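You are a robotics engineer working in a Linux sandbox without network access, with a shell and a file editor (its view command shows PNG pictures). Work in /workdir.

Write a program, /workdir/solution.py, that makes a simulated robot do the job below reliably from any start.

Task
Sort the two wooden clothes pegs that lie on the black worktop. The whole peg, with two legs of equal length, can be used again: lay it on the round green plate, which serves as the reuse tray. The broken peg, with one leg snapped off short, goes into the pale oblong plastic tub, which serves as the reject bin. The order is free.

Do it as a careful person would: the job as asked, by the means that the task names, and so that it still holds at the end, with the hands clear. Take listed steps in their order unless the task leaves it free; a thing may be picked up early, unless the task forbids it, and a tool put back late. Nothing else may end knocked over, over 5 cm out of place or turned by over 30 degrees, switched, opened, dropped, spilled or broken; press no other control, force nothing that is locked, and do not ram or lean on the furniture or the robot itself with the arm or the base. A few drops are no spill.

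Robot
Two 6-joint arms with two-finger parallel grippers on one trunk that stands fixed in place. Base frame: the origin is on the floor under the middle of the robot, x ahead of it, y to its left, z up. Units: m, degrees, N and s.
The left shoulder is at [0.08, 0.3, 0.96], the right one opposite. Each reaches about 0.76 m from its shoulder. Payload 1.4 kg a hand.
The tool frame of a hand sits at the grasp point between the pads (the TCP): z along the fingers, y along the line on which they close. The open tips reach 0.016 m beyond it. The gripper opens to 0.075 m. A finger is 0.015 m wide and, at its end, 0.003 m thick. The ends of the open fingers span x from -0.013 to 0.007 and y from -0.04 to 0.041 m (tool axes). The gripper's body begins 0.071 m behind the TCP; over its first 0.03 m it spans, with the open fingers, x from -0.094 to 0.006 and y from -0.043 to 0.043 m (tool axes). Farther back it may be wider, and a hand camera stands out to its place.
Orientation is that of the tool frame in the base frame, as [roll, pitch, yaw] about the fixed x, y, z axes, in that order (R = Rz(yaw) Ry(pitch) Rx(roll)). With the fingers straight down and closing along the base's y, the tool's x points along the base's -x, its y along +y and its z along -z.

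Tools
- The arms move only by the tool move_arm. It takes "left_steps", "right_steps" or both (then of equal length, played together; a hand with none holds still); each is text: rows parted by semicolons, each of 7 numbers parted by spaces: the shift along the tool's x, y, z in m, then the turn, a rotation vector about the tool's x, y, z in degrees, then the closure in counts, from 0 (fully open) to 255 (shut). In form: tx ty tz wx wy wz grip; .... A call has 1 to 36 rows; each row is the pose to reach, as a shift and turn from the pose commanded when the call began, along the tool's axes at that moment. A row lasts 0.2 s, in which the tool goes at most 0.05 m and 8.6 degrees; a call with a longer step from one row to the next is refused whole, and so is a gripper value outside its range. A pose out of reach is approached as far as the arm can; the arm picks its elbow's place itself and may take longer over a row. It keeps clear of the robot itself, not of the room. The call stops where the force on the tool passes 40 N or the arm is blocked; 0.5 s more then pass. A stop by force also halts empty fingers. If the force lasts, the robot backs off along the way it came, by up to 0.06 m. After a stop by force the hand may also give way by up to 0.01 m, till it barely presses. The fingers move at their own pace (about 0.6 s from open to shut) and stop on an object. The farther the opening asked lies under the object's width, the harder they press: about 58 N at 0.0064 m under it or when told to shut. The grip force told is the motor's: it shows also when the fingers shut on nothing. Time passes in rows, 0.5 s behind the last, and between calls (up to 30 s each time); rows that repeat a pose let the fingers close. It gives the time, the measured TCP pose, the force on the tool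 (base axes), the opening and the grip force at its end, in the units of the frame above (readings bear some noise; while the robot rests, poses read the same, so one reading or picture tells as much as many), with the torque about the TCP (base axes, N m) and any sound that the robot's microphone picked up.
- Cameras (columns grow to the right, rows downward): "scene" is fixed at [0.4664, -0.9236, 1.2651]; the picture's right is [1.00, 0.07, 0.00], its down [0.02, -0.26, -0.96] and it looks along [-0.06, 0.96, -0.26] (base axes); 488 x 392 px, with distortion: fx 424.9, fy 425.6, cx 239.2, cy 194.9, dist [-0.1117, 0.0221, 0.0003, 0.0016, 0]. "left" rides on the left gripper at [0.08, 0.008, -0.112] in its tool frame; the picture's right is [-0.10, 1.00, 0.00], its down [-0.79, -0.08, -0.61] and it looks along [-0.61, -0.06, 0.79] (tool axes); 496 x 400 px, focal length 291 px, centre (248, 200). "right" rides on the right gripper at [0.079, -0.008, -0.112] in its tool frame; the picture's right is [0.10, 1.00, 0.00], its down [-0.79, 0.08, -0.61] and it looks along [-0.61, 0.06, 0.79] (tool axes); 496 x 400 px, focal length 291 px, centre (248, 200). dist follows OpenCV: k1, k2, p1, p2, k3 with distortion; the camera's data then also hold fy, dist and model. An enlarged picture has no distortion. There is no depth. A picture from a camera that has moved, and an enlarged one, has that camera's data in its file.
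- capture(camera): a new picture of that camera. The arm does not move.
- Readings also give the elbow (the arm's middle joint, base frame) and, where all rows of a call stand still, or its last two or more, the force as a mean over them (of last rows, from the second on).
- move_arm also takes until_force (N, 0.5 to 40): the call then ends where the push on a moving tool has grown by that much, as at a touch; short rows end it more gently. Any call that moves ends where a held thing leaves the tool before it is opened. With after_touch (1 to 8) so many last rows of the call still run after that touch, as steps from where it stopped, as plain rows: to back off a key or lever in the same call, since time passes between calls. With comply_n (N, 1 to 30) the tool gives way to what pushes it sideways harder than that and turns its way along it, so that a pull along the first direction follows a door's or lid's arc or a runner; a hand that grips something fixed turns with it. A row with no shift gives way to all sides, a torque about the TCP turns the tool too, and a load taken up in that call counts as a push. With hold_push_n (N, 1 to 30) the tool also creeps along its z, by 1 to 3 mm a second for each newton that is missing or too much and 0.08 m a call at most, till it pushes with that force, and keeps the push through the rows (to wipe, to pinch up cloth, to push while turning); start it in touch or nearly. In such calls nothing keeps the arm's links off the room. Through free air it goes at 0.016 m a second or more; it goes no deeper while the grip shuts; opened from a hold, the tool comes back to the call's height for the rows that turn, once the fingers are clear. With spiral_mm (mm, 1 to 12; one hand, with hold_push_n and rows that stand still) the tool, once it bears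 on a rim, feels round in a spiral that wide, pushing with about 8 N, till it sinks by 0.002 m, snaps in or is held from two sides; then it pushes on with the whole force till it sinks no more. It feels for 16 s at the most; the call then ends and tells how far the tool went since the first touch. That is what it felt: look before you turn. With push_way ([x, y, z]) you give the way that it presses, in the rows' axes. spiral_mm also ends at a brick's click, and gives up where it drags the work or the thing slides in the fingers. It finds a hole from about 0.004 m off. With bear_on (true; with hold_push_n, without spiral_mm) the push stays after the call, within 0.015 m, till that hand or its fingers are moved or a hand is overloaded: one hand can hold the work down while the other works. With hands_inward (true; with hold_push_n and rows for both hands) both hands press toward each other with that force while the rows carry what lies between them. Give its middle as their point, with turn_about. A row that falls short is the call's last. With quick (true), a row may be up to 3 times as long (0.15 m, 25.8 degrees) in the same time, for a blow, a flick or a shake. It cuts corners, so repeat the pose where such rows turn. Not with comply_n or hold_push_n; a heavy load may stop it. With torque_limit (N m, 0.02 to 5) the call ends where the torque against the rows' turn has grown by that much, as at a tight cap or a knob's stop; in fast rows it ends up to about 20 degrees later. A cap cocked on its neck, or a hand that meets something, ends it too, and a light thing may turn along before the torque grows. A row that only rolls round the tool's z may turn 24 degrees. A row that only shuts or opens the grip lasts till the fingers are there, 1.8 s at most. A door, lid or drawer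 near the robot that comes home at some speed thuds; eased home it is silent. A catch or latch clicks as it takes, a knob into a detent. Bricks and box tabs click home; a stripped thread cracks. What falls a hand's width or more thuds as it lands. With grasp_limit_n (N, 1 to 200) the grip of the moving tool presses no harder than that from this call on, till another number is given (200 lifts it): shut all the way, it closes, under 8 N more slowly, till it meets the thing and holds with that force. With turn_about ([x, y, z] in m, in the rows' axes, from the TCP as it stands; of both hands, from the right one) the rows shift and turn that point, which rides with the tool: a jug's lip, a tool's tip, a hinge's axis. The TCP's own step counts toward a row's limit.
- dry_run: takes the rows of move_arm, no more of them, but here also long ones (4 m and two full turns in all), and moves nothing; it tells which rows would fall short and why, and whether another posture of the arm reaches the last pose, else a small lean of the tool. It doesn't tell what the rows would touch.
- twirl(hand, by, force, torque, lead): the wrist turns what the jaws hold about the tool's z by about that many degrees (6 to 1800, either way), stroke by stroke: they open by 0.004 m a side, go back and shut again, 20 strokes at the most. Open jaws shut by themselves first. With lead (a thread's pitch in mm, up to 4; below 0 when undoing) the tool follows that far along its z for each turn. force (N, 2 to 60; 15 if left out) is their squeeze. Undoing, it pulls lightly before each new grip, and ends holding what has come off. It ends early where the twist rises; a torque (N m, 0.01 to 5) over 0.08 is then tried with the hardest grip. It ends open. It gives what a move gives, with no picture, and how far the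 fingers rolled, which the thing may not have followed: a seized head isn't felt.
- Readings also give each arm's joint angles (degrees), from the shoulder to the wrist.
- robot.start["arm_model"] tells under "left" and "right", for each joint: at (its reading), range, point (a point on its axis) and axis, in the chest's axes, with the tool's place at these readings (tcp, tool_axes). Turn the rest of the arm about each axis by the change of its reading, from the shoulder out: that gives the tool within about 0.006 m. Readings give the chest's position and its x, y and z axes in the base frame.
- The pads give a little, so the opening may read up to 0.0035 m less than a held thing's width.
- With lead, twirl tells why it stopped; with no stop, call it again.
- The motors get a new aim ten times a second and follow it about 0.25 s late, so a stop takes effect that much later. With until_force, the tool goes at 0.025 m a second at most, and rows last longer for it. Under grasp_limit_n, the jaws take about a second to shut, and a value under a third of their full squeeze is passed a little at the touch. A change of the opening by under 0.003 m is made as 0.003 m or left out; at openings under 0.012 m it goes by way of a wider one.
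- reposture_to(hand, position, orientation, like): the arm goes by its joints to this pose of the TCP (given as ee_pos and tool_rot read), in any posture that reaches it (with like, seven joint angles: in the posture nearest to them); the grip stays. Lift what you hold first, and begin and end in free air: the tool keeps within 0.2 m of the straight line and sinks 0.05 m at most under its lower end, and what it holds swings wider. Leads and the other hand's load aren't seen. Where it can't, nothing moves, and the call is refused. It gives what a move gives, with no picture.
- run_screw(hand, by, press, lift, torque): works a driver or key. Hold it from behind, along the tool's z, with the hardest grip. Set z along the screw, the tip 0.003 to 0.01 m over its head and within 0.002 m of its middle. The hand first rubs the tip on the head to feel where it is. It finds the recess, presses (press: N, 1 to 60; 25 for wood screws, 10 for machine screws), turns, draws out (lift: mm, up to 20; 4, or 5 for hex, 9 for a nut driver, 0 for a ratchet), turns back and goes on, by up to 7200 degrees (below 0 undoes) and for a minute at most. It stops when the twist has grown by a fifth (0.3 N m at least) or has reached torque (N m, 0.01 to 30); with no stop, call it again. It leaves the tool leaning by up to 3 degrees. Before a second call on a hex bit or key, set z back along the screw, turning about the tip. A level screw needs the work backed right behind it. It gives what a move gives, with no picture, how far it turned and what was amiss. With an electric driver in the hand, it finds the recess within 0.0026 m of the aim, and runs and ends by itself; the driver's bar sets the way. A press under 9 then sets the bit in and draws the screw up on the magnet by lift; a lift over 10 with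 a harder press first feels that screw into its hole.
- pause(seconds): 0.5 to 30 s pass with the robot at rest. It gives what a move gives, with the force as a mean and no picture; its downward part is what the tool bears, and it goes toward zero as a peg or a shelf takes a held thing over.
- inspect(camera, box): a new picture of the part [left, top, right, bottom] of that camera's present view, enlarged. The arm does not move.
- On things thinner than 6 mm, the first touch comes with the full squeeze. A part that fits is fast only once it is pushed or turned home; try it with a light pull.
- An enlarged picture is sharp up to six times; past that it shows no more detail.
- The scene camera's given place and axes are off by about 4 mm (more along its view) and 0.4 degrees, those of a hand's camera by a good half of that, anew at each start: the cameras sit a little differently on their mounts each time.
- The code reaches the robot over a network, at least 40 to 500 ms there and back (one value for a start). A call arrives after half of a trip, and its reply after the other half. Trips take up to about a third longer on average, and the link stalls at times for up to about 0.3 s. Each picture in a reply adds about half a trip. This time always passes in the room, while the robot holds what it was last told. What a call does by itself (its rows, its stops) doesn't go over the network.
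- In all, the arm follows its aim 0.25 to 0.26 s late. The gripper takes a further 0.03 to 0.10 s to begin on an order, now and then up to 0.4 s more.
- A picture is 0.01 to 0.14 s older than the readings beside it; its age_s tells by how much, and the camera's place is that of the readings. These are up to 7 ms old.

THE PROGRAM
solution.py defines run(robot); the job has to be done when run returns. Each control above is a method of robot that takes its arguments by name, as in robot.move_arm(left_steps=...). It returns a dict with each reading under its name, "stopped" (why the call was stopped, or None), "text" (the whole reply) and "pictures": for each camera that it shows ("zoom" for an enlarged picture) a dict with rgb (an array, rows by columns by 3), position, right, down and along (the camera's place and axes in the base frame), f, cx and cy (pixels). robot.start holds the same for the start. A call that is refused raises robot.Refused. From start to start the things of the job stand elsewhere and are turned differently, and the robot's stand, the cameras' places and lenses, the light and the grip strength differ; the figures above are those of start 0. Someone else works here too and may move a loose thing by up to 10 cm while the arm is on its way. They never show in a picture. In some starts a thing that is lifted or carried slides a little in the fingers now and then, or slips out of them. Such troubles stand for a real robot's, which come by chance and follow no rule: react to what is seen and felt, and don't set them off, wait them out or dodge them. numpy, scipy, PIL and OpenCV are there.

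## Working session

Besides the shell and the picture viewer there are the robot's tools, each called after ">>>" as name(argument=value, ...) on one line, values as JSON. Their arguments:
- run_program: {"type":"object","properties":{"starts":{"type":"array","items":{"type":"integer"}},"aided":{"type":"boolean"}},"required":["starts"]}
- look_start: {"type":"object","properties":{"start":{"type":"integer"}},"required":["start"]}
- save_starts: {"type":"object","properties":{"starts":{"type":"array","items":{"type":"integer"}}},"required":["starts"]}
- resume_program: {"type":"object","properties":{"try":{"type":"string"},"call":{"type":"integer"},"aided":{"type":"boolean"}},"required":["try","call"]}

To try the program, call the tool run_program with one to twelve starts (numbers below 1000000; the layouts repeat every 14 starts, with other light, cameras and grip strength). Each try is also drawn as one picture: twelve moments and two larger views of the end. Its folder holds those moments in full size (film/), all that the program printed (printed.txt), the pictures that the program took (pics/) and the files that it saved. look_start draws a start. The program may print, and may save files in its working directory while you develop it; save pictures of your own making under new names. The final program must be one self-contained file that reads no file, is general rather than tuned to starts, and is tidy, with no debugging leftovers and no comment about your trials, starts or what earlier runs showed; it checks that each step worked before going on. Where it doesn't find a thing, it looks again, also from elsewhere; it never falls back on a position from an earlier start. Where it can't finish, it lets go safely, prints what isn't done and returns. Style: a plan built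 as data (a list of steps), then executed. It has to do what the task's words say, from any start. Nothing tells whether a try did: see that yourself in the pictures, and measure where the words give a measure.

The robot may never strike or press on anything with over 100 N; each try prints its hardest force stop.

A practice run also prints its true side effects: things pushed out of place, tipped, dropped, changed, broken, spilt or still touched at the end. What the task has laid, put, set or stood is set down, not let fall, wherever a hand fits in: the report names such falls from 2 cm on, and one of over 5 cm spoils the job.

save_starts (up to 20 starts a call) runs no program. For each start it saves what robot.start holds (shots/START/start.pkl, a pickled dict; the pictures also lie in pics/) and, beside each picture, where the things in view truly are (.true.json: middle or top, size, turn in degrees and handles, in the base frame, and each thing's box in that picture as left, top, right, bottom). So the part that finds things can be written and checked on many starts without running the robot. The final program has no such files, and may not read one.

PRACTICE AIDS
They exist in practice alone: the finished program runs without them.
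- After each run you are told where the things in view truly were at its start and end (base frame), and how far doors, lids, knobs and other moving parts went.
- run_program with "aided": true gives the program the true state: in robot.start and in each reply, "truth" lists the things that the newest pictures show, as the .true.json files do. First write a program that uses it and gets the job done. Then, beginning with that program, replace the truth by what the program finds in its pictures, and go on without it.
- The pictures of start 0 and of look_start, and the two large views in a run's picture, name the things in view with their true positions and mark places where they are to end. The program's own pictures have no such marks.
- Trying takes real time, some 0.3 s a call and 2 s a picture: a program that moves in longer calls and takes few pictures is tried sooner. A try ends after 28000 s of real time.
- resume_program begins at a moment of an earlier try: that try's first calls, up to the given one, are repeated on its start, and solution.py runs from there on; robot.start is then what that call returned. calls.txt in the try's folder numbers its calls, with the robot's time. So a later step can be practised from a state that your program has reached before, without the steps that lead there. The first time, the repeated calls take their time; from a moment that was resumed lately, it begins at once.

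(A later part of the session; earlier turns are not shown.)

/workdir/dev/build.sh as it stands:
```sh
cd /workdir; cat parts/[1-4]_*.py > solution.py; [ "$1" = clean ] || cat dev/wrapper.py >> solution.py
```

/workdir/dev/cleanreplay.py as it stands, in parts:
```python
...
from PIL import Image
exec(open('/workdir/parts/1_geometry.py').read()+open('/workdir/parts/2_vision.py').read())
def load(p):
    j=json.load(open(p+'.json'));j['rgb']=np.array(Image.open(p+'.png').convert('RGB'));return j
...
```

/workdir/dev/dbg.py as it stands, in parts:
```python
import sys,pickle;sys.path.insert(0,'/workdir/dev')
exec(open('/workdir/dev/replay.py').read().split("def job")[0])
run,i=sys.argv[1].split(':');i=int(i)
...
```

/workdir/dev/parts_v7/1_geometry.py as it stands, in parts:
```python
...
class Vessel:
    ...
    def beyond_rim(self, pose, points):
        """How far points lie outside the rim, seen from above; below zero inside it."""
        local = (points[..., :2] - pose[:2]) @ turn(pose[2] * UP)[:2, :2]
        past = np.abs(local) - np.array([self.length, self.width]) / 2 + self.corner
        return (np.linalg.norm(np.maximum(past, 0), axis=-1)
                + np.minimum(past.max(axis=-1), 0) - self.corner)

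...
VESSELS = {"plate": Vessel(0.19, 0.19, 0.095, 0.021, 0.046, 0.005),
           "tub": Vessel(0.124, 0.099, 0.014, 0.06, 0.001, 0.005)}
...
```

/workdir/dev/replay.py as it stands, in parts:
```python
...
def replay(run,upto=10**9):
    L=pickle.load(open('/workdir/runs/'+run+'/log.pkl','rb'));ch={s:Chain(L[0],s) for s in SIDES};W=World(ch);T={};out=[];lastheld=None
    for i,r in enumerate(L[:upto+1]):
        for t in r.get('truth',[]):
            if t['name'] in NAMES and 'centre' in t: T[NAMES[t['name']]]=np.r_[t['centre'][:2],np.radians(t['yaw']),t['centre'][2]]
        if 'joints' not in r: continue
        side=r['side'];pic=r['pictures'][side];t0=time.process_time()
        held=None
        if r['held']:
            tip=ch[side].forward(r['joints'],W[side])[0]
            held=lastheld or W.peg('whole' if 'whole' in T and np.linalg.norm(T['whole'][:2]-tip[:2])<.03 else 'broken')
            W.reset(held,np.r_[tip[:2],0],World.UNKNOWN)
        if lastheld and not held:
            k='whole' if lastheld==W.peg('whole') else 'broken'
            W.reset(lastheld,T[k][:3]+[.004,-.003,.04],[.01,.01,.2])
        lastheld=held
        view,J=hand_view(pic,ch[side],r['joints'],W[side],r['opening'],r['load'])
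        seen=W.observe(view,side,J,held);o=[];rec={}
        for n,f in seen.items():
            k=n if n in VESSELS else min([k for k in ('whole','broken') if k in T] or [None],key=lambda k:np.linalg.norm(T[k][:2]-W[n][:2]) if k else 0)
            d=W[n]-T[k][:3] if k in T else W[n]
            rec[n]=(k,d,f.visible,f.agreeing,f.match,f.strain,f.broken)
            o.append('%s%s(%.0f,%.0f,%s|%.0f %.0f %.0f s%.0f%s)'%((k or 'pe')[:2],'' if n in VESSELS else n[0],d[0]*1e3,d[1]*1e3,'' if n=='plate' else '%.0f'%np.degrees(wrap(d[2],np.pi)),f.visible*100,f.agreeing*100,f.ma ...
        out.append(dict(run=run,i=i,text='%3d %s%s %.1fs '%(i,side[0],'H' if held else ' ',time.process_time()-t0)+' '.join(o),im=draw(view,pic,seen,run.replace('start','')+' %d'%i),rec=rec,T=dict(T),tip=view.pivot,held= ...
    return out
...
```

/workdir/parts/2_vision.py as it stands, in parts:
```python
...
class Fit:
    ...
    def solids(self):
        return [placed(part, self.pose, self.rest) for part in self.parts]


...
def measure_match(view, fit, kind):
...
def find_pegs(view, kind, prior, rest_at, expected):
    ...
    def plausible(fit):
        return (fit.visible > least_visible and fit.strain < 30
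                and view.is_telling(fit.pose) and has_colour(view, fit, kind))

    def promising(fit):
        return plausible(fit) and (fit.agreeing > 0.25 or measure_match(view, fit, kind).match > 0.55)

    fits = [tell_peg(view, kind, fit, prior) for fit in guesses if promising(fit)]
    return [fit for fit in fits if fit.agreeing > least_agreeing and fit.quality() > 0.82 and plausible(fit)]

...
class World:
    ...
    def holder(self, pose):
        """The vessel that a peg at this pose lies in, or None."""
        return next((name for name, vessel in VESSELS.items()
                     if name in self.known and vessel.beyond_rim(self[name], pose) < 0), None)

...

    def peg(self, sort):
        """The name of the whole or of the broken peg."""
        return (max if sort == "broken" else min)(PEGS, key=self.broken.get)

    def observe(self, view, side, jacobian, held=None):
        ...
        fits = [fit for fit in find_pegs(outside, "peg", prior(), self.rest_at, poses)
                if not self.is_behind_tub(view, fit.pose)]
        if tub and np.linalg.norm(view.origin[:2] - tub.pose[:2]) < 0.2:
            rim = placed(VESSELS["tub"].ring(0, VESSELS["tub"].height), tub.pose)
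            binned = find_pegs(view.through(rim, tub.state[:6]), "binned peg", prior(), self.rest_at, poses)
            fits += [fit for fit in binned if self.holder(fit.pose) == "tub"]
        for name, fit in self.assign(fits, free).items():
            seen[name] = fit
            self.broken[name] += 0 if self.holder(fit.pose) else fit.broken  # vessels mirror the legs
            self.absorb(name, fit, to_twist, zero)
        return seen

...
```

```bash
cd /workdir && export OMP_NUM_THREADS=1 OPENBLAS_NUM_THREADS=1 && python - <<'E'
import pickle,numpy as np,cv2
B=pickle.load(open('/workdir/dev/ims.pkl','rb'))
ims=[]
for b in B:
    for y in b:
        if y['run']=='016_start39' and y['i']<=20: print(y['text'])
        if (y['run'],y['i']) in {('016_start40',41),('016_start40',50),('016_start37',79),('016_start39',16),('016_start39',18),('016_start39',20)}: ims.append(y['im']);print(y['run'],y['i'],{k:v.round(3).tolist() for k,v in y['T'].items()})
cv2.imwrite('/workdir/dev/v.png',np.vstack([np.hstack(ims[:3]),np.hstack(ims[3:])]))
E
sed -n 1,16p runs/016_start39/notes.txt | cut -c1-220
```

```text
016_start37 79 {'whole': [0.527, -0.038, 0.506, 0.919], 'broken': [0.526, -0.273, -0.105, 0.919], 'tub': [0.523, -0.275, 3.054, 0.94], 'plate': [0.52, -0.044, -1.571, 0.921]}
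  2 l  0.4s pl(-2,5,|81 100 95 s1) whf(1,3,1|100 96 95 s0 b-0.07) brs(3,-1,-1|100 73 89 s0 b0.04)
  4 l  0.5s pl(-5,0,|100 100 94 s1) whf(-1,-2,1|100 80 95 s0 b-0.05)
  6 r  0.4s tu(-11,-7,-0|100 100 92 s4) whf(-1,-5,1|100 100 91 s1 b-0.03) brs(-3,-6,0|100 100 90 s0 b0.14)
  8 r  0.3s pl(-5,-6,|100 100 96 s1) tu(-8,-6,0|31 96 93 s0) brs(-0,-4,-0|100 99 92 s0 b0.13)
 10 l  0.3s 
 12 l  0.3s 
 14 l  0.3s pl(-5,-6,|97 100 93 s1) whf(-5,-7,1|100 100 89 s0 b-0.02)
 16 l  0.2s whf(-3,-7,-0|100 80 84 s0 b0.07)
016_start39 16 {'whole': [0.564, 0.136, -2.059, 0.914], 'broken': [0.418, -0.225, 3.054, 0.915], 'tub': [0.611, -0.226, -1.466, 0.94], 'plate': [0.514, 0.003, -1.606, 0.921]}
 18 l  0.2s whf(-3,-6,0|94 79 81 s0 b0.16)
016_start39 18 {'whole': [0.564, 0.136, -2.059, 0.914], 'broken': [0.418, -0.225, 3.054, 0.915], 'tub': [0.611, -0.226, -1.466, 0.94], 'plate': [0.514, 0.003, -1.606, 0.921]}
 20 l  0.2s whf(-3,-5,0|93 79 80 s0 b0.35)
016_start39 20 {'whole': [0.564, 0.136, -2.059, 0.914], 'broken': [0.418, -0.225, 3.054, 0.915], 'tub': [0.611, -0.226, -1.466, 0.94], 'plate': [0.514, 0.003, -1.606, 0.921]}
016_start40 41 {'whole': [0.502, 0.031, -0.559, 0.919], 'broken': [0.378, -0.205, -0.279, 0.915], 'tub': [0.526, -0.184, -0.314, 0.94], 'plate': [0.499, 0.031, 3.089, 0.921]}
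016_start40 50 {'whole': [0.502, 0.031, -0.559, 0.919], 'broken': [0.467, -0.169, -0.279, 1.004], 'tub': [0.526, -0.184, -0.314, 0.94], 'plate': [0.499, 0.031, 3.089, 0.921]}
  2   3.0 look l [0.256 0.155 1.115] pl(0.512,0.008,-0|81 100 95 s1) fi(0.473,0.162,239|100 96 95 s0 b-0.07) se(0.421,-0.226,174|100 73 89 s0 b0.04)
  4   6.6 look l [0.251 0.31  1.113] pl(0.509,0.003,-1|100 100 94 s1) fi(0.471,0.157,239|100 80 95 s0 b-0.05)
  6  11.3 look r [ 0.265 -0.182  1.1  ] tu(0.600,-0.233,96|100 100 92 s4) fi(0.471,0.154,239|100 100 91 s1 b-0.03) se(0.415,-0.231,175|100 100 90 s0 b0.14)
  8  14.5 look r [ 0.252 -0.306  1.109] pl(0.509,-0.003,-1|100 100 96 s1) tu(0.603,-0.232,96|31 96 93 s0) se(0.418,-0.229,-185|100 99 92 s0 b0.13)
  8  14.5 done survey left
  8  14.5 done find whole left
 10  20.1 look l [0.461 0.139 0.959]
 12  22.4 look l [0.461 0.139 0.959]
 12  22.4 !! pick Setback('the whole peg is not where it was seen')
 14  27.5 look l [0.254 0.31  1.112] pl(0.509,-0.003,1|97 100 93 s1) fi(0.559,0.129,63|100 100 89 s0 b-0.02)
 14  27.5 done recover whole left
 14  27.5 done find whole left
 16  33.9 look l [0.542 0.118 0.956] fi(0.561,0.129,242|100 80 84 s0 b0.07)
 18  36.0 look l [0.55  0.12  0.945] fi(0.561,0.130,242|94 79 81 s0 b0.16)
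 20  38.1 look l [0.56  0.129 0.932] fi(0.561,0.131,242|93 79 80 s0 b0.35)
 23  42.8 touch h=2.7 xy err [ 0.7 -0.1] pitch 33 roll -7 head 49 cost 5.8 F [4.6, -2.6, 6.8]
```

View /workdir/dev/v.png

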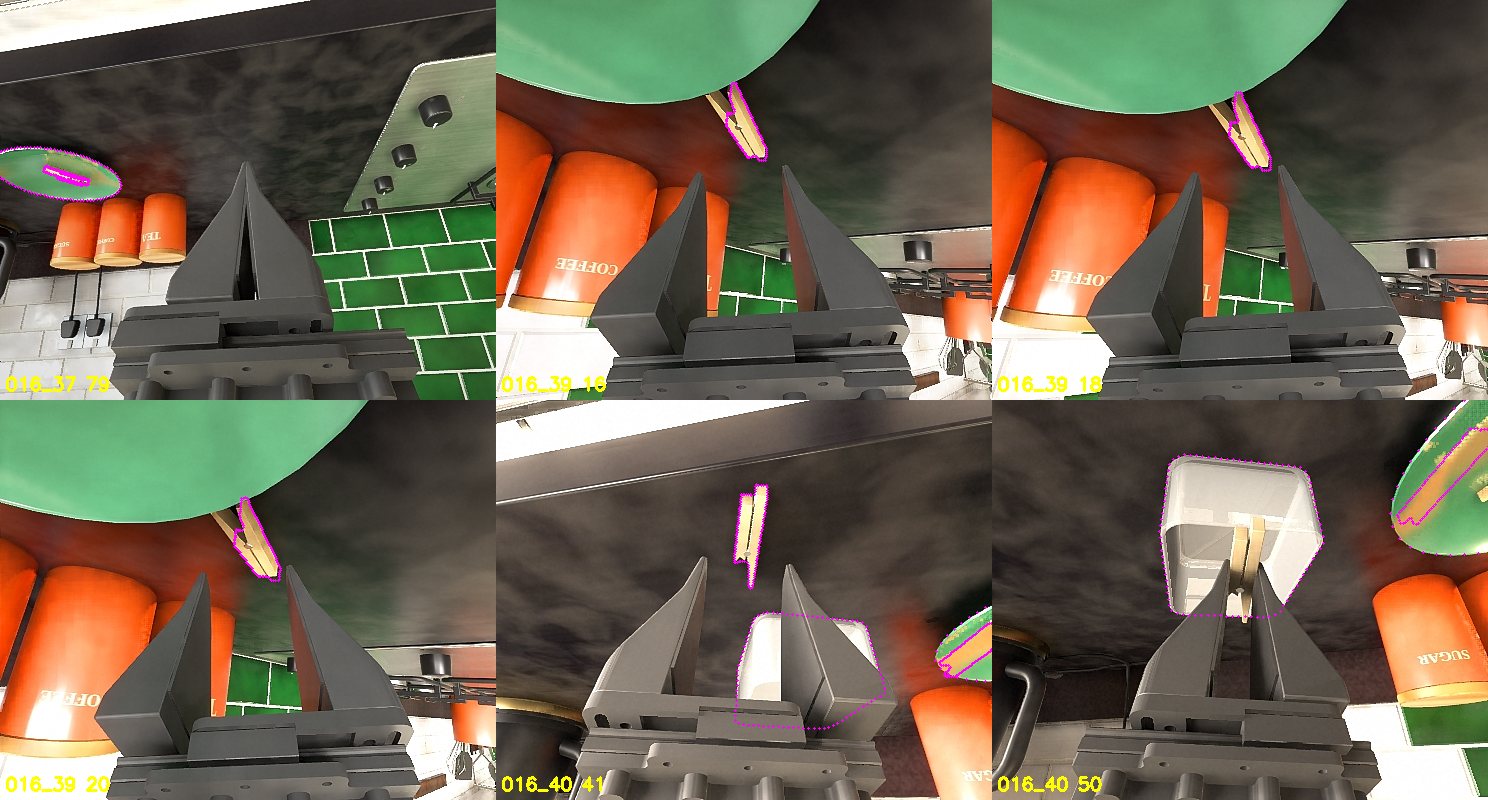

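```bash
cd /workdir && export OMP_NUM_THREADS=1 OPENBLAS_NUM_THREADS=1 && python - <<'E'
p='parts/2_vision.py';s=open(p).read()
old='''    def promising(fit):
        return plausible(fit) and (fit.agreeing > 0.25 or measure_match(view, fit, kind).match > 0.55)
'''
new='''    def promising(fit):
        """On the worktop a bright silhouette is enough; in a vessel it may be a reflection."""
        return plausible(fit) and (fit.agreeing > 0.25
                                   or fit.rest == 0 and measure_match(view, fit, kind).match > 0.55)
'''
assert old in s; s=s.replace(old,new)
old='''            self.broken[name] += 0 if self.holder(fit.pose) else fit.broken  # vessels mirror the legs
'''
new='''            self.broken[name] += self.trust(fit) * fit.broken
'''
assert old in s; s=s.replace(old,new)
old='''    def peg(self, sort):
        """The name of the whole or of the broken peg."""
'''
new='''    def trust(self, fit):
        """How much the look of a peg's legs counts: a vessel close by hides, shades or mirrors them."""
        gaps = [vessel.beyond_rim(self[name], np.vstack(fit.solids())).min()
                for name, vessel in VESSELS.items() if name in self.known]
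        return np.clip(min(gaps, default=1.0) / 0.04, 0, 1) ** 2

'''+old
assert old in s; s=s.replace(old,new)
open(p,'w').write(s)
p='dev/replay.py';s=open(p).read()
s=s.replace("tip=view.pivot,held=held))","tip=view.pivot,held=held,sums=dict(W.broken)))");open(p,'w').write(s)
E
python dev/cleanreplay.py 025_start76 76 0 0 0 0 0.04 0.04 | grep -v cand | cut -c1-200 | tail -2
R=$(ls runs/01[67]*/log.pkl runs/023*/log.pkl runs/01[1-3]*/log.pkl 2>/dev/null | cut -d/ -f2)
python dev/replay.py -q $R; python dev/stats.py | tail -30
python - <<'E'
import pickle,numpy as np
A=pickle.load(open('/workdir/dev/ims_before.pkl','rb'));B=pickle.load(open('/workdir/dev/ims.pkl','rb'))
M=[]
for a,b in zip(A,B):
    who={}
    for x,y in zip(a,b):
        if set(x['rec'])!=set(y['rec']): print('DIFF',x['run'],x['text'],'=>',y['text'])
    m=[]
    for k,y in enumerate(b):
        for n,r in y['rec'].items():
            if 'peg' in n: who.setdefault(r[0],n)
        if y['held']: break
        if k>=3 and len(who)==2: m.append(y['sums'][who['broken']]-y['sums'][who['whole']])
    M.append((round(min(m),2) if m else None,round(m[-1],2) if m else None,b[0]['run']))
print('margin broken minus whole (least after survey, at first grasp):',sorted(M,key=lambda t:t[0] or 0)[:8]); print([t for t in M if '016_start39' in t[2]])
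E
```

```text
013 left {'plate': ([0.459, 0.015, -0.417], 'v0.58 a0.96 m0.85 s2.7 b0.000'), 'first peg': ([0.372, 0.188, 4.697], 'v1.00 a0.79 m0.87 s0.7 b-0.195')} [ 0.   0.3  0.7 -1.1  0.8  2.2]
015 left {'plate': ([0.46, 0.015, -0.414], 'v0.58 a0.96 m0.85 s1.5 b0.000'), 'first peg': ([0.372, 0.187, 4.697], 'v1.00 a0.74 m0.86 s0.6 b-0.205')} [ 0.1  0.3  0.8 -1.1  0.8  2.2]
plate 795 err/vis/agree/match/strain/broken pct 0,5,50,95,100: [ 0  1  5 12 20] [ 17  32  76 100 100] [ 51  96 100 100 100] [42 87 95 97 98] [ 0  0  0  5 16] [0 0 0 0 0]
whole 241 err/vis/agree/match/strain/broken pct 0,5,50,95,100: [ 0  1  5 12 23] [ 65 100 100 100 100] [ 64  79  98 100 100] [78 85 92 95 96] [0 0 0 2 5] [-44 -37 -13  -2  35]
tub 673 err/vis/agree/match/strain/broken pct 0,5,50,95,100: [ 0  1  5 11 22] [ 17  31  76 100 100] [ 77  92 100 100 100] [73 87 93 96 98] [0 0 0 3 8] [0 0 0 0 0]
broken 261 err/vis/agree/match/strain/broken pct 0,5,50,95,100: [ 0  2  5 15 21] [ 67 100 100 100 100] [ 67  79  97 100 100] [64 81 92 95 96] [0 0 0 1 2] [  1   4  35  82 179]
whole_in 309 err/vis/agree/match/strain/broken pct 0,5,50,95,100: [ 0  1  5 14 22] [ 62  84 100 100 100] [ 52  60  88 100 100] [69 73 84 91 94] [0 0 0 0 0] [-25 -15  -2   2  27]
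broken_in 57 err/vis/agree/match/strain/broken pct 0,5,50,95,100: [ 1  1  5  7 16] [ 25  32  82 100 100] [ 73  87  94 100 100] [80 81 86 91 95] [0 0 0 0 0] [ 4 12 31 55 59]
3
016_start36 25 tub d(-5,22,89) v54 a76 m84 s2
016_start36 35 tub d(-3,21,90) v53 a60 m82 s1
023_start49 4 tub d(-4,10,-84) v44 a80 m92 s0
DIFF 016_start39  41 l  0.3s pl(-2,-9,|50 100 94 s0) whs(0,-10,0|100 98 83 s0 b-0.14) =>  41 l  0.3s pl(-2,-9,|50 100 94 s0) whf(0,-10,0|100 98 83 s0 b-0.14)
DIFF 016_start39  43 l  0.5s pl(-3,-8,|99 100 93 s1) whs(1,-10,0|100 89 81 s0 b-0.00) =>  43 l  0.5s pl(-3,-8,|99 100 93 s1) whf(1,-10,0|100 89 81 s0 b-0.00)
DIFF 016_start39  45 r  0.4s pl(-3,-8,|36 100 96 s0) tu(-8,-7,-0|33 100 95 s1) =>  45 r  0.4s pl(-4,-8,|36 100 96 s0) tu(-8,-7,-0|33 100 95 s1) brs(0,-4,-0|100 95 89 s1 b0.63)
DIFF 016_start39  47 r  0.3s pl(-3,-8,|32 100 96 s0) =>  47 r  0.3s pl(-5,-9,|31 100 96 s0) brs(0,-4,-0|100 97 88 s0 b0.68)
DIFF 016_start39  49 r  0.2s  =>  49 r  0.2s brs(-0,-4,-0|100 96 89 s0 b0.88)
DIFF 016_start39  73 r  0.5s tu(0,-7,-0|57 100 93 s1) brf(0,-6,-1|39 98 86 s0 b0.13) =>  73 r  0.4s tu(1,-6,-1|57 100 93 s0) brs(1,-6,-1|39 98 87 s0 b0.12)
DIFF 016_start39  75 r  0.5s pl(-1,-9,|77 100 96 s0) tu(-2,-7,0|100 100 92 s1) whs(3,-7,-0|91 67 90 s0 b-0.03) =>  75 r  0.5s pl(-1,-9,|77 100 97 s0) tu(-2,-7,-0|100 100 92 s1) whf(2,-8,-0|91 67 91 s0 b-0.03)
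DIFF 016_start39  77 r  0.5s pl(-2,-9,|100 100 96 s1) tu(-2,-7,0|33 100 94 s0) whs(3,-6,-0|100 63 84 s0 b-0.01) =>  77 r  0.4s pl(-1,-9,|100 100 96 s0) tu(-2,-7,0|33 100 94 s0) whf(2,-8,-0|100 98 79 s0 b-0.01)
DIFF 016_start39  79 l  0.5s pl(-1,-7,|72 100 94 s0) whs(3,-8,-0|100 92 81 s0 b0.01) =>  79 l  0.5s pl(-1,-8,|72 100 94 s0) whf(2,-9,-0|100 92 81 s0 b0.01)
DIFF 016_start39  81 l  0.4s pl(-2,-6,|100 100 92 s1) whs(4,-10,-0|100 87 79 s0 b0.00) =>  81 l  0.4s pl(-2,-6,|100 100 92 s1) whf(3,-10,-0|100 87 79 s0 b0.00)
DIFF 017_start32 109 r  0.2s  => 109 r  0.2s pl(-2,1,|17 100 61 s0)
DIFF 017_start32 189 r  0.2s pl(-2,0,|17 100 68 s0) => 189 r  0.2s 
margin broken minus whole (least after survey, at first grasp): [(np.float64(0.16), np.float64(1.02), '023_start46'), (np.float64(0.19), np.float64(0.86), '012_start14'), (np.float64(0.19), np.float64(0.7), '012_start16'), (np.float64(0.19), np.float64(0.91), '012_start18'), (np.float64(0.19), np.float64(1.05), '017_start32'), (np.float64(0.2), np.float64(0.86), '023_start42'), (np.float64(0.21), np.float64(1.38), '016_start32'), (np.float64(0.21), np.float64(1.13), '023_start44')]
[(np.float64(0.35), np.float64(0.35), '016_start39')]
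```

```bash
cd /workdir && cp -r parts dev/parts_v8 && sh dev/build.sh clean && python -c "import solution; print('ok')" && diff runs/025_start77/solution.py solution.py; md5sum solution.py; awk 'length>115' solution.py | wc -l
```

```text
ok
518c518,523
<     fits = [tell_peg(view, kind, fit, prior) for fit in guesses if fit.agreeing > 0.25 and plausible(fit)]
---
>     def promising(fit):
>         """On the worktop a bright silhouette is enough; in a vessel it may be a reflection."""
>         return plausible(fit) and (fit.agreeing > 0.25
>                                    or fit.rest == 0 and measure_match(view, fit, kind).match > 0.55)
> 
>     fits = [tell_peg(view, kind, fit, prior) for fit in guesses if promising(fit)]
581a587,592
>     def trust(self, fit):
>         """How much the look of a peg's legs counts: a vessel close by hides, shades or mirrors them."""
>         gaps = [vessel.beyond_rim(self[name], np.vstack(fit.solids())).min()
>                 for name, vessel in VESSELS.items() if name in self.known]
>         return np.clip(min(gaps, default=1.0) / 0.04, 0, 1) ** 2
> 
615c626
<             self.broken[name] += 0 if self.holder(fit.pose) else fit.broken  # vessels mirror the legs
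---
>             self.broken[name] += self.trust(fit) * fit.broken
080115019715fcbdeaf8da79454208ca  solution.py
0
```

>>> run_program(starts=[78,79,80,81,82,83,84,85,86,87,88,89], aided=false)

```text
start 78: the program ran to its end; ended at 134 s after 78 calls; force stops 0; side effects: none; picture: runs/027_start78/film.png
truly, at the start (base frame, m): wooden clothes peg middle [0.535, 0.195, 0.914], turned 17.0 degrees; side plate top [0.472, -0.006, 0.915], turned -97.0 degrees; broken clothes peg middle [0.383, -0.21, 0.915], turned -128.0 degrees; empty food tub middle [0.517, -0.205, 0.94], turned 134.0 degrees; side plate middle [0.472, -0.006, 0.921], turned -97.0 degrees; espresso machine power button middle [0.576, -0.561, 1.162], slid to -0.0 (shut 0.0, open 0.003); espresso machine single shot button middle [0.576, -0.603, 1.162], slid to -0.0 (shut 0.0, open 0.003); hob front left knob middle [0.46, 0.65, 0.93], turned to 0.0 degrees (shut 0.0, open 160.0); espresso machine double shot button middle [0.576, -0.645, 1.162], slid to -0.0 (shut 0.0, open 0.003); orange canister middle [0.7, 0.176, 0.971], turned -76.0 degrees; pan top drawer middle [0.569, 0.141, 0.744], slid to 0.0 (shut 0.0, open 0.445); steel frothing jug middle [0.636, -0.583, 0.993], turned -90.0 degrees
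truly, at the end (base frame, m): wooden clothes peg middle [0.475, -0.011, 0.919], turned -37.0 degrees; side plate top [0.472, -0.006, 0.915], turned -97.0 degrees; broken clothes peg middle [0.514, -0.208, 0.919], turned 131.0 degrees; empty food tub middle [0.517, -0.205, 0.94], turned 134.0 degrees; espresso machine power button middle [0.576, -0.561, 1.162], slid to -0.0 (shut 0.0, open 0.003); side plate middle [0.472, -0.006, 0.921], turned -97.0 degrees; hob front left knob middle [0.46, 0.65, 0.93], turned to 0.0 degrees (shut 0.0, open 160.0); espresso machine single shot button middle [0.576, -0.603, 1.162], slid to -0.0 (shut 0.0, open 0.003)
truly, parts that move: espresso machine power button slides from 0 (shut) to 3 (open) mm: -0 at the start, -0 to -0 on the way, -0 at the end; espresso machine single shot button slides from 0 (shut) to 3 (open) mm: -0 at the start, -0 to -0 on the way, -0 at the end; hob front left knob turns from 0 (shut) to 160 (open) degrees: 0 at the start, 0 to 0 on the way, 0 at the end; espresso machine double shot button slides from 0 (shut) to 3 (open) mm: -0 at the start, -0 to -0 on the way, -0 at the end; pan top drawer slides from 0 (shut) to 445 (open) mm: 0 at the start, 0 to 0 on the way, 0 at the end; brew head seal slides from 0 (shut) to 12 (open) mm: 0 at the start, 0 to 0 on the way, 0 at the end; brew head clamp lever turns from 0 (shut) to 80 (open) degrees: 0 at the start, 0 to 0 on the way, 0 at the end; kettle switch turns from 0 (shut) to 14 (open) degrees: 0 at the start, 0 to 0 on the way, 0 at the end
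Done: the whole peg to the plate.
Done: the broken peg to the tub.

start 79: the program ran to its end; ended at 129 s after 76 calls; force stops 0; side effects: none; picture: runs/027_start79/film.png
truly, at the start (base frame, m): wooden clothes peg middle [0.487, 0.142, 0.914], turned 72.0 degrees; side plate top [0.52, -0.044, 0.915], turned -90.0 degrees; broken clothes peg middle [0.401, -0.26, 0.915], turned -61.0 degrees; empty food tub middle [0.521, -0.272, 0.94], turned 175.0 degrees; hob front left knob middle [0.46, 0.55, 0.93], turned to 0.0 degrees (shut 0.0, open 160.0); hob back left knob middle [0.577, 0.55, 0.93], turned to 0.0 degrees (shut 0.0, open 160.0); side plate middle [0.52, -0.044, 0.921], turned -90.0 degrees
truly, at the end (base frame, m): wooden clothes peg middle [0.525, -0.045, 0.919], turned 143.0 degrees; side plate top [0.52, -0.044, 0.915], turned -90.0 degrees; broken clothes peg middle [0.521, -0.27, 0.919], turned -6.0 degrees; empty food tub middle [0.521, -0.271, 0.94], turned 175.0 degrees; hob front left knob middle [0.46, 0.55, 0.93], turned to 0.0 degrees (shut 0.0, open 160.0); side plate middle [0.52, -0.044, 0.921], turned -90.0 degrees
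truly, parts that move: hob front left knob turns from 0 (shut) to 160 (open) degrees: 0 at the start, 0 to 0 on the way, 0 at the end; hob back left knob turns from 0 (shut) to 160 (open) degrees: 0 at the start, 0 to 0 on the way, 0 at the end; pan top drawer slides from 0 (shut) to 445 (open) mm: 0 at the start, 0 to 0 on the way, 0 at the end; hob back right knob turns from 0 (shut) to 160 (open) degrees: 0 at the start, 0 to 0 on the way, 0 at the end; kettle switch turns from 0 (shut) to 14 (open) degrees: 0 at the start, 0 to 0 on the way, 0 at the end; kettle lid turns from 0 (shut) to 82 (open) degrees: -0 at the start, -0 to -0 on the way, -0 at the end
Done: the whole peg to the plate.
Done: the broken peg to the tub.

start 80: the program ran to its end; ended at 132 s after 77 calls; force stops 0; side effects: none; picture: runs/027_start80/film.png
truly, at the start (base frame, m): wooden clothes peg middle [0.508, 0.109, 0.914], turned 137.0 degrees; side plate top [0.504, -0.077, 0.915], turned -176.0 degrees; broken clothes peg middle [0.367, -0.223, 0.915], turned -53.0 degrees; empty food tub middle [0.509, -0.343, 0.94], turned -133.0 degrees; hob front left knob middle [0.46, 0.45, 0.93], turned to 0.0 degrees (shut 0.0, open 160.0); hob back left knob middle [0.577, 0.45, 0.93], turned to 0.0 degrees (shut 0.0, open 160.0); double oven main temperature dial middle [0.35, 0.525, 0.798], turned to 0.0 degrees (shut 0.0, open 260.0); hob back right knob middle [0.693, 0.45, 0.93], turned to 0.0 degrees (shut 0.0, open 160.0); wooden canister lid middle [0.7, 0.109, 1.035], turned -90.0 degrees; side plate middle [0.504, -0.077, 0.921], turned -176.0 degrees; orange canister middle [0.7, 0.109, 0.971], turned -76.0 degrees
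truly, at the end (base frame, m): wooden clothes peg middle [0.508, -0.081, 0.919], turned 140.0 degrees; side plate top [0.504, -0.077, 0.915], turned -176.0 degrees; broken clothes peg middle [0.504, -0.344, 0.919], turned 45.0 degrees; empty food tub middle [0.509, -0.343, 0.94], turned -133.0 degrees; hob front left knob middle [0.46, 0.45, 0.93], turned to 0.0 degrees (shut 0.0, open 160.0); side plate middle [0.504, -0.077, 0.921], turned -176.0 degrees; hob back left knob middle [0.577, 0.45, 0.93], turned to 0.0 degrees (shut 0.0, open 160.0)
truly, parts that move: hob front left knob turns from 0 (shut) to 160 (open) degrees: 0 at the start, 0 to 0 on the way, 0 at the end; hob back left knob turns from 0 (shut) to 160 (open) degrees: 0 at the start, 0 to 0 on the way, 0 at the end; double oven main temperature dial turns from 0 (shut) to 260 (open) degrees: 0 at the start, 0 to 0 on the way, 0 at the end; hob back right knob turns from 0 (shut) to 160 (open) degrees: 0 at the start, 0 to 0 on the way, 0 at the end; pan top drawer slides from 0 (shut) to 445 (open) mm: 0 at the start, 0 to 0 on the way, 0 at the end; kettle lid turns from 0 (shut) to 82 (open) degrees: -0 at the start, -0 to -0 on the way, -0 at the end
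Done: the whole peg to the plate.
Done: the broken peg to the tub.

start 81: the program ran to its end; ended at 120 s after 77 calls; force stops 0; side effects: none; picture: runs/027_start81/film.png
truly, at the start (base frame, m): wooden clothes peg middle [0.472, 0.159, 0.914], turned -122.0 degrees; side plate top [0.514, 0.003, 0.915], turned -92.0 degrees; broken clothes peg middle [0.418, -0.225, 0.915], turned 175.0 degrees; empty food tub middle [0.611, -0.226, 0.94], turned -84.0 degrees; hob front left knob middle [0.46, 0.5, 0.93], turned to 0.0 degrees (shut 0.0, open 160.0); hob back left knob middle [0.577, 0.5, 0.93], turned to 0.0 degrees (shut 0.0, open 160.0); double oven main temperature dial middle [0.35, 0.575, 0.798], turned to 0.0 degrees (shut 0.0, open 260.0); side plate middle [0.514, 0.003, 0.921], turned -92.0 degrees; wooden canister lid middle [0.738, 0.216, 1.034], turned -90.0 degrees; orange canister middle [0.738, 0.216, 0.971], turned -76.0 degrees; hob back right knob middle [0.693, 0.5, 0.93], turned to 0.0 degrees (shut 0.0, open 160.0)
truly, at the end (base frame, m): wooden clothes peg middle [0.527, 0.011, 0.919], turned -147.0 degrees; side plate top [0.514, 0.003, 0.915], turned -92.0 degrees; broken clothes peg middle [0.604, -0.23, 0.919], turned -172.0 degrees; empty food tub middle [0.612, -0.228, 0.94], turned -84.0 degrees; hob front left knob middle [0.46, 0.5, 0.93], turned to 0.0 degrees (shut 0.0, open 160.0); hob back left knob middle [0.577, 0.5, 0.93], turned to 0.0 degrees (shut 0.0, open 160.0)
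truly, parts that move: hob front left knob turns from 0 (shut) to 160 (open) degrees: 0 at the start, 0 to 0 on the way, 0 at the end; hob back left knob turns from 0 (shut) to 160 (open) degrees: 0 at the start, 0 to 0 on the way, 0 at the end; double oven main temperature dial turns from 0 (shut) to 260 (open) degrees: 0 at the start, 0 to 0 on the way, 0 at the end; hob back right knob turns from 0 (shut) to 160 (open) degrees: 0 at the start, 0 to 0 on the way, 0 at the end; pan top drawer slides from 0 (shut) to 445 (open) mm: 0 at the start, 0 to 0 on the way, 0 at the end; kettle lid turns from 0 (shut) to 82 (open) degrees: -0 at the start, -0 to -0 on the way, -0 at the end; kettle switch turns from 0 (shut) to 14 (open) degrees: 0 at the start, 0 to 0 on the way, 0 at the end
Done: the whole peg to the plate.
Done: the broken peg to the tub.

start 82: the program ran to its end; ended at 119 s after 76 calls; force stops 0; side effects: none; picture: runs/027_start82/film.png
truly, at the start (base frame, m): wooden clothes peg middle [0.362, 0.198, 0.914], turned 2.0 degrees; side plate top [0.499, 0.031, 0.915], turned 177.0 degrees; broken clothes peg middle [0.378, -0.205, 0.915], turned -16.0 degrees; empty food tub middle [0.526, -0.184, 0.94], turned -18.0 degrees; double oven main temperature dial middle [0.35, 0.425, 0.798], turned to 0.0 degrees (shut 0.0, open 260.0); double oven main function dial middle [0.35, 0.525, 0.798], turned to 0.0 degrees (shut 0.0, open 180.0); hob front left knob middle [0.46, 0.35, 0.93], turned to 0.0 degrees (shut 0.0, open 160.0); hob back left knob middle [0.577, 0.35, 0.93], turned to 0.0 degrees (shut 0.0, open 160.0); double oven top function dial middle [0.35, 0.775, 0.798], turned to 0.0 degrees (shut 0.0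, open 180.0)
truly, at the end (base frame, m): wooden clothes peg middle [0.499, 0.03, 0.919], turned -32.0 degrees; side plate top [0.499, 0.031, 0.915], turned 177.0 degrees; broken clothes peg middle [0.521, -0.183, 0.919], turned -16.0 degrees; empty food tub middle [0.526, -0.184, 0.94], turned -18.0 degrees; hob front left knob middle [0.46, 0.35, 0.93], turned to 0.0 degrees (shut 0.0, open 160.0); hob back left knob middle [0.577, 0.35, 0.93], turned to 0.0 degrees (shut 0.0, open 160.0); side plate middle [0.499, 0.031, 0.921], turned 177.0 degrees
truly, parts that move: double oven main temperature dial turns from 0 (shut) to 260 (open) degrees: 0 at the start, 0 to 0 on the way, 0 at the end; double oven main function dial turns from 0 (shut) to 180 (open) degrees: 0 at the start, 0 to 0 on the way, 0 at the end; hob front left knob turns from 0 (shut) to 160 (open) degrees: 0 at the start, 0 to 0 on the way, 0 at the end; hob back left knob turns from 0 (shut) to 160 (open) degrees: 0 at the start, 0 to 0 on the way, 0 at the end; double oven top function dial turns from 0 (shut) to 180 (open) degrees: 0 at the start, 0 to 0 on the way, 0 at the end; hob back right knob turns from 0 (shut) to 160 (open) degrees: 0 at the start, 0 to 0 on the way, 0 at the end; pan top drawer slides from 0 (shut) to 445 (open) mm: 0 at the start, 0 to 0 on the way, 0 at the end
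Done: the whole peg to the plate.
Done: the broken peg to the tub.

start 83: the program ran to its end; ended at 176 s after 83 calls; force stops 0; side effects: none; picture: runs/027_start83/film.png
truly, at the start (base frame, m): wooden clothes peg middle [0.401, 0.164, 0.914], turned -75.0 degrees; side plate top [0.574, 0.204, 0.915], turned -84.0 degrees; broken clothes peg middle [0.413, -0.082, 0.915], turned -103.0 degrees; empty food tub middle [0.547, -0.194, 0.94], turned 165.0 degrees; side plate middle [0.574, 0.204, 0.921], turned -84.0 degrees; hob front left knob middle [0.51, 0.6, 0.93], turned to 0.0 degrees (shut 0.0, open 160.0); pan top drawer middle [0.619, 0.091, 0.744], slid to 0.0 (shut 0.0, open 0.445); hob back left knob middle [0.627, 0.6, 0.93], turned to 0.0 degrees (shut 0.0, open 160.0)
truly, at the end (base frame, m): wooden clothes peg middle [0.576, 0.204, 0.919], turned -10.0 degrees; side plate top [0.574, 0.204, 0.915], turned -84.0 degrees; broken clothes peg middle [0.548, -0.195, 0.919], turned 162.0 degrees; empty food tub middle [0.547, -0.194, 0.94], turned 165.0 degrees; side plate middle [0.574, 0.204, 0.921], turned -84.0 degrees; hob front left knob middle [0.51, 0.6, 0.93], turned to 0.0 degrees (shut 0.0, open 160.0)
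truly, parts that move: hob front left knob turns from 0 (shut) to 160 (open) degrees: 0 at the start, 0 to 0 on the way, 0 at the end; pan top drawer slides from 0 (shut) to 445 (open) mm: 0 at the start, 0 to 0 on the way, 0 at the end; hob back left knob turns from 0 (shut) to 160 (open) degrees: 0 at the start, 0 to 0 on the way, 0 at the end; kettle lid turns from 0 (shut) to 82 (open) degrees: -0 at the start, -0 to -0 on the way, -0 at the end; kettle switch turns from 0 (shut) to 14 (open) degrees: 0 at the start, 0 to 0 on the way, 0 at the end; brew head clamp lever turns from 0 (shut) to 80 (open) degrees: 0 at the start, 0 to 0 on the way, 0 at the end
Done: the whole peg to the plate.
Done: the broken peg to the tub.

start 84: the program ran to its end; ended at 137 s after 81 calls; force stops 0; side effects: none; picture: runs/027_start84/film.png
truly, at the start (base frame, m): wooden clothes peg middle [0.433, 0.091, 0.914], turned 162.0 degrees; side plate top [0.52, -0.061, 0.915], turned -90.0 degrees; broken clothes peg middle [0.43, -0.386, 0.915], turned -17.0 degrees; empty food tub middle [0.416, -0.242, 0.94], turned -102.0 degrees; hob front left knob middle [0.46, 0.4, 0.93], turned to 0.0 degrees (shut 0.0, open 160.0); double oven main temperature dial middle [0.35, 0.475, 0.798], turned to 0.0 degrees (shut 0.0, open 260.0); hob back left knob middle [0.577, 0.4, 0.93], turned to 0.0 degrees (shut 0.0, open 160.0); double oven main function dial middle [0.35, 0.575, 0.798], turned to 0.0 degrees (shut 0.0, open 180.0); hob back right knob middle [0.693, 0.4, 0.93], turned to 0.0 degrees (shut 0.0, open 160.0); side plate middle [0.52, -0.061, 0.921], turned -90.0 degrees
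truly, at the end (base frame, m): wooden clothes peg middle [0.522, -0.059, 0.919], turned 141.0 degrees; side plate top [0.52, -0.061, 0.915], turned -90.0 degrees; broken clothes peg middle [0.415, -0.242, 0.919], turned 79.0 degrees; empty food tub middle [0.415, -0.242, 0.94], turned -102.0 degrees; hob front left knob middle [0.46, 0.4, 0.93], turned to 0.0 degrees (shut 0.0, open 160.0); hob back left knob middle [0.577, 0.4, 0.93], turned to 0.0 degrees (shut 0.0, open 160.0); side plate middle [0.52, -0.061, 0.921], turned -90.0 degrees
truly, parts that move: hob front left knob turns from 0 (shut) to 160 (open) degrees: 0 at the start, 0 to 0 on the way, 0 at the end; double oven main temperature dial turns from 0 (shut) to 260 (open) degrees: 0 at the start, 0 to 0 on the way, 0 at the end; hob back left knob turns from 0 (shut) to 160 (open) degrees: 0 at the start, 0 to 0 on the way, 0 at the end; double oven main function dial turns from 0 (shut) to 180 (open) degrees: 0 at the start, 0 to 0 on the way, 0 at the end; hob back right knob turns from 0 (shut) to 160 (open) degrees: 0 at the start, 0 to 0 on the way, 0 at the end; pan top drawer slides from 0 (shut) to 445 (open) mm: 0 at the start, 0 to 0 on the way, 0 at the end; hob front right knob turns from 0 (shut) to 160 (open) degrees: 0 at the start, 0 to 0 on the way, 0 at the end; kettle lid turns from 0 (shut) to 82 (open) degrees: -0 at the start, -0 to -0 on the way, -0 at the end
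Done: the whole peg to the plate.
Done: the broken peg to the tub.

start 85: the program ran to its end; ended at 142 s after 78 calls; force stops 0; side effects: none; picture: runs/027_start85/film.png
truly, at the start (base frame, m): wooden clothes peg middle [0.404, 0.22, 0.914], turned 144.0 degrees; side plate top [0.558, 0.044, 0.915], turned 99.0 degrees; broken clothes peg middle [0.413, -0.227, 0.915], turned -20.0 degrees; empty food tub middle [0.553, -0.203, 0.94], turned -149.0 degrees; side plate middle [0.558, 0.044, 0.921], turned 99.0 degrees; hob front left knob middle [0.51, 0.6, 0.93], turned to 0.0 degrees (shut 0.0, open 160.0); pan top drawer middle [0.619, 0.091, 0.744], slid to 0.0 (shut 0.0, open 0.445); hob back left knob middle [0.627, 0.6, 0.93], turned to 0.0 degrees (shut 0.0, open 160.0)
truly, at the end (base frame, m): wooden clothes peg middle [0.56, 0.045, 0.919], turned 153.0 degrees; side plate top [0.558, 0.044, 0.915], turned 100.0 degrees; broken clothes peg middle [0.551, -0.203, 0.919], turned 31.0 degrees; empty food tub middle [0.553, -0.203, 0.94], turned -149.0 degrees; hob front left knob middle [0.51, 0.6, 0.93], turned to 0.0 degrees (shut 0.0, open 160.0)
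truly, parts that move: hob front left knob turns from 0 (shut) to 160 (open) degrees: 0 at the start, 0 to 0 on the way, 0 at the end; pan top drawer slides from 0 (shut) to 445 (open) mm: 0 at the start, 0 to 0 on the way, 0 at the end; hob back left knob turns from 0 (shut) to 160 (open) degrees: 0 at the start, 0 to 0 on the way, 0 at the end; pan middle drawer slides from 0 (shut) to 445 (open) mm: 0 at the start, 0 to 0 on the way, 0 at the end; kettle lid turns from 0 (shut) to 82 (open) degrees: -0 at the start, -0 to -0 on the way, -0 at the end; kettle switch turns from 0 (shut) to 14 (open) degrees: 0 at the start, 0 to 0 on the way, 0 at the end
Done: the whole peg to the plate.
Done: the broken peg to the tub.

start 86: the program ran to its end; ended at 186 s after 93 calls; force stops 0; side effects: none; picture: runs/027_start86/film.png
truly, at the start (base frame, m): wooden clothes peg middle [0.442, 0.388, 0.914], turned 80.0 degrees; side plate top [0.442, 0.198, 0.915], turned -168.0 degrees; broken clothes peg middle [0.503, -0.131, 0.915], turned 121.0 degrees; empty food tub middle [0.618, -0.119, 0.94], turned 173.0 degrees; hob front left knob middle [0.46, 0.5, 0.93], turned to 0.0 degrees (shut 0.0, open 160.0); double oven main temperature dial middle [0.35, 0.575, 0.798], turned to 0.0 degrees (shut 0.0, open 260.0); double oven main function dial middle [0.35, 0.675, 0.798], turned to 0.0 degrees (shut 0.0, open 180.0); hob back left knob middle [0.577, 0.5, 0.93], turned to 0.0 degrees (shut 0.0, open 160.0); side plate middle [0.442, 0.198, 0.921], turned -168.0 degrees
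truly, at the end (base frame, m): wooden clothes peg middle [0.444, 0.198, 0.919], turned -16.0 degrees; side plate top [0.442, 0.198, 0.915], turned -168.0 degrees; broken clothes peg middle [0.614, -0.117, 0.919], turned -2.0 degrees; empty food tub middle [0.618, -0.119, 0.94], turned 173.0 degrees; side plate middle [0.442, 0.198, 0.921], turned -168.0 degrees; hob front left knob middle [0.46, 0.5, 0.93], turned to 0.0 degrees (shut 0.0, open 160.0); hob back left knob middle [0.577, 0.5, 0.93], turned to 0.0 degrees (shut 0.0, open 160.0)
truly, parts that move: hob front left knob turns from 0 (shut) to 160 (open) degrees: 0 at the start, 0 to 0 on the way, 0 at the end; double oven main temperature dial turns from 0 (shut) to 260 (open) degrees: 0 at the start, 0 to 0 on the way, 0 at the end; double oven main function dial turns from 0 (shut) to 180 (open) degrees: 0 at the start, 0 to 0 on the way, 0 at the end; hob back left knob turns from 0 (shut) to 160 (open) degrees: 0 at the start, 0 to 0 on the way, 0 at the end; hob back right knob turns from 0 (shut) to 160 (open) degrees: 0 at the start, 0 to 0 on the way, 0 at the end; hob front right knob turns from 0 (shut) to 160 (open) degrees: 0 at the start, 0 to 0 on the way, 0 at the end; pan top drawer slides from 0 (shut) to 445 (open) mm: 0 at the start, 0 to 0 on the way, 0 at the end; kettle lid turns from 0 (shut) to 82 (open) degrees: -0 at the start, -0 to -0 on the way, -0 at the end
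pick: the peg is no longer where the hand is going
Done: the whole peg to the plate.
Done: the broken peg to the tub.

start 87: the program ran to its end; ended at 133 s after 78 calls; force stops 0; side effects: none; picture: runs/027_start87/film.png
truly, at the start (base frame, m): wooden clothes peg middle [0.552, 0.269, 0.914], turned 94.0 degrees; side plate top [0.467, 0.055, 0.915], turned -79.0 degrees; broken clothes peg middle [0.451, -0.118, 0.915], turned -7.0 degrees; empty food tub middle [0.554, -0.231, 0.94], turned 0.0 degrees; side plate middle [0.467, 0.055, 0.921], turned -79.0 degrees; hob front left knob middle [0.51, 0.6, 0.93], turned to 0.0 degrees (shut 0.0, open 160.0); pan top drawer middle [0.619, 0.091, 0.744], slid to 0.0 (shut 0.0, open 0.445); hob back left knob middle [0.627, 0.6, 0.93], turned to 0.0 degrees (shut 0.0, open 160.0)
truly, at the end (base frame, m): wooden clothes peg middle [0.467, 0.054, 0.919], turned 149.0 degrees; side plate top [0.467, 0.055, 0.915], turned -79.0 degrees; broken clothes peg middle [0.55, -0.231, 0.919], turned -2.0 degrees; empty food tub middle [0.554, -0.231, 0.94], turned 0.0 degrees; side plate middle [0.467, 0.055, 0.921], turned -79.0 degrees; hob front left knob middle [0.51, 0.6, 0.93], turned to 0.0 degrees (shut 0.0, open 160.0)
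truly, parts that move: hob front left knob turns from 0 (shut) to 160 (open) degrees: 0 at the start, 0 to 0 on the way, 0 at the end; pan top drawer slides from 0 (shut) to 445 (open) mm: 0 at the start, 0 to 0 on the way, 0 at the end; hob back left knob turns from 0 (shut) to 160 (open) degrees: 0 at the start, 0 to 0 on the way, 0 at the end; hob back right knob turns from 0 (shut) to 160 (open) degrees: 0 at the start, 0 to 0 on the way, 0 at the end; hob front right knob turns from 0 (shut) to 160 (open) degrees: 0 at the start, 0 to 0 on the way, 0 at the end; kettle lid turns from 0 (shut) to 82 (open) degrees: -0 at the start, -0 to -0 on the way, -0 at the end; kettle switch turns from 0 (shut) to 14 (open) degrees: 0 at the start, 0 to 0 on the way, 0 at the end
Done: the whole peg to the plate.
Done: the broken peg to the tub.

start 88: the program ran to its end; ended at 123 s after 76 calls; force stops 0; side effects: none; picture: runs/027_start88/film.png
truly, at the start (base frame, m): wooden clothes peg middle [0.411, 0.047, 0.914], turned 100.0 degrees; side plate top [0.529, -0.115, 0.915], turned 87.0 degrees; broken clothes peg middle [0.538, -0.446, 0.915], turned -154.0 degrees; empty food tub middle [0.432, -0.311, 0.94], turned -25.0 degrees; hob front left knob middle [0.46, 0.4, 0.93], turned to 0.0 degrees (shut 0.0, open 160.0); double oven main temperature dial middle [0.35, 0.475, 0.798], turned to 0.0 degrees (shut 0.0, open 260.0); hob back left knob middle [0.577, 0.4, 0.93], turned to 0.0 degrees (shut 0.0, open 160.0); double oven main function dial middle [0.35, 0.575, 0.798], turned to 0.0 degrees (shut 0.0, open 180.0)
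truly, at the end (base frame, m): wooden clothes peg middle [0.531, -0.112, 0.919], turned 22.0 degrees; side plate top [0.529, -0.115, 0.915], turned 87.0 degrees; broken clothes peg middle [0.433, -0.313, 0.919], turned 159.0 degrees; empty food tub middle [0.432, -0.317, 0.94], turned -24.0 degrees; hob front left knob middle [0.46, 0.4, 0.93], turned to 0.0 degrees (shut 0.0, open 160.0); hob back left knob middle [0.577, 0.4, 0.93], turned to 0.0 degrees (shut 0.0, open 160.0); side plate middle [0.529, -0.115, 0.921], turned 87.0 degrees
truly, parts that move: hob front left knob turns from 0 (shut) to 160 (open) degrees: 0 at the start, 0 to 0 on the way, 0 at the end; double oven main temperature dial turns from 0 (shut) to 260 (open) degrees: 0 at the start, 0 to 0 on the way, 0 at the end; hob back left knob turns from 0 (shut) to 160 (open) degrees: 0 at the start, 0 to 0 on the way, 0 at the end; double oven main function dial turns from 0 (shut) to 180 (open) degrees: 0 at the start, 0 to 0 on the way, 0 at the end; pan top drawer slides from 0 (shut) to 445 (open) mm: 0 at the start, 0 to 0 on the way, 0 at the end; espresso machine power button slides from 0 (shut) to 3 (open) mm: -0 at the start, -0 to -0 on the way, -0 at the end; kettle lid turns from 0 (shut) to 82 (open) degrees: -0 at the start, -0 to -0 on the way, -0 at the end
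Done: the whole peg to the plate.
Done: the broken peg to the tub.

start 89: the program ran to its end; ended at 161 s after 76 calls; force stops 0; side effects: none; picture: runs/027_start89/film.png
truly, at the start (base frame, m): wooden clothes peg middle [0.377, 0.17, 0.914], turned 19.0 degrees; side plate top [0.52, 0.038, 0.915], turned -90.0 degrees; broken clothes peg middle [0.42, -0.249, 0.915], turned 96.0 degrees; empty food tub middle [0.522, -0.292, 0.94], turned 91.0 degrees; hob front left knob middle [0.46, 0.55, 0.93], turned to 0.0 degrees (shut 0.0, open 160.0); side plate middle [0.52, 0.038, 0.921], turned -90.0 degrees; wooden canister lid middle [0.7, 0.154, 1.034], turned -90.0 degrees; orange canister middle [0.7, 0.154, 0.971], turned -76.0 degrees
truly, at the end (base frame, m): wooden clothes peg middle [0.52, 0.039, 0.919], turned -30.0 degrees; side plate top [0.52, 0.038, 0.915], turned -90.0 degrees; broken clothes peg middle [0.521, -0.29, 0.919], turned 150.0 degrees; empty food tub middle [0.522, -0.292, 0.94], turned 91.0 degrees; hob front left knob middle [0.46, 0.55, 0.93], turned to 0.0 degrees (shut 0.0, open 160.0); side plate middle [0.52, 0.038, 0.921], turned -90.0 degrees
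truly, parts that move: hob front left knob turns from 0 (shut) to 160 (open) degrees: 0 at the start, 0 to 0 on the way, 0 at the end; pan top drawer slides from 0 (shut) to 445 (open) mm: 0 at the start, 0 to 0 on the way, 0 at the end; hob back left knob turns from 0 (shut) to 160 (open) degrees: 0 at the start, 0 to 0 on the way, 0 at the end; kettle lid turns from 0 (shut) to 82 (open) degrees: -0 at the start, -0 to -0 on the way, -0 at the end; kettle switch turns from 0 (shut) to 14 (open) degrees: 0 at the start, 0 to 0 on the way, 0 at the end; brew head clamp lever turns from 0 (shut) to 80 (open) degrees: 0 at the start, 0 to 0 on the way, 0 at the end
Done: the whole peg to the plate.
Done: the broken peg to the tub.
```

```bash
cd /workdir && python - <<'E'
from PIL import Image, ImageDraw
import json, os
def sheet(items, out, cols):
    W,H=248,200
    S=Image.new('RGB',(W*cols,H*((len(items)+cols-1)//cols)))
    for i,p in enumerate(items):
        im=Image.open(p).convert('RGB').resize((W,H))
        pos=json.load(open(p[:-4]+'.json'))['position']
        ImageDraw.Draw(im).text((3,H-12),p.split('/')[1][9:]+' '+os.path.basename(p)[:5]+' '+str([round(v,2) for v in pos]),fill='yellow')
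        S.paste(im,(W*(i%cols),H*(i//cols)))
    S.save(out)
def pics(r): return ['runs/%s/pics/%s'%(r,f) for f in sorted(os.listdir('runs/%s/pics'%r)) if f.endswith('png') and not f.startswith('000')]
a=pics('027_start86');b=pics('027_start81')
print([os.path.basename(x)[:5] for x in a])
sheet(a[14:26]+[b[0]]+b[4:7]+[b[10],b[12]],'dev/v.png',6)
E
```

```text
['002_l', '005_l', '007_r', '010_r', '013_l', '015_l', '017_l', '028_l', '031_l', '033_l', '035_l', '040_l', '045_l', '048_l', '051_r', '053_r', '056_r', '058_r', '063_r', '066_r', '069_r', '072_r', '074_r', '076_r', '079_r', '090_r', '092_r', '095_r', '097_r', '099_r', '104_r', '108_r', '111_r', '114_r', '116_l', '118_l']
```

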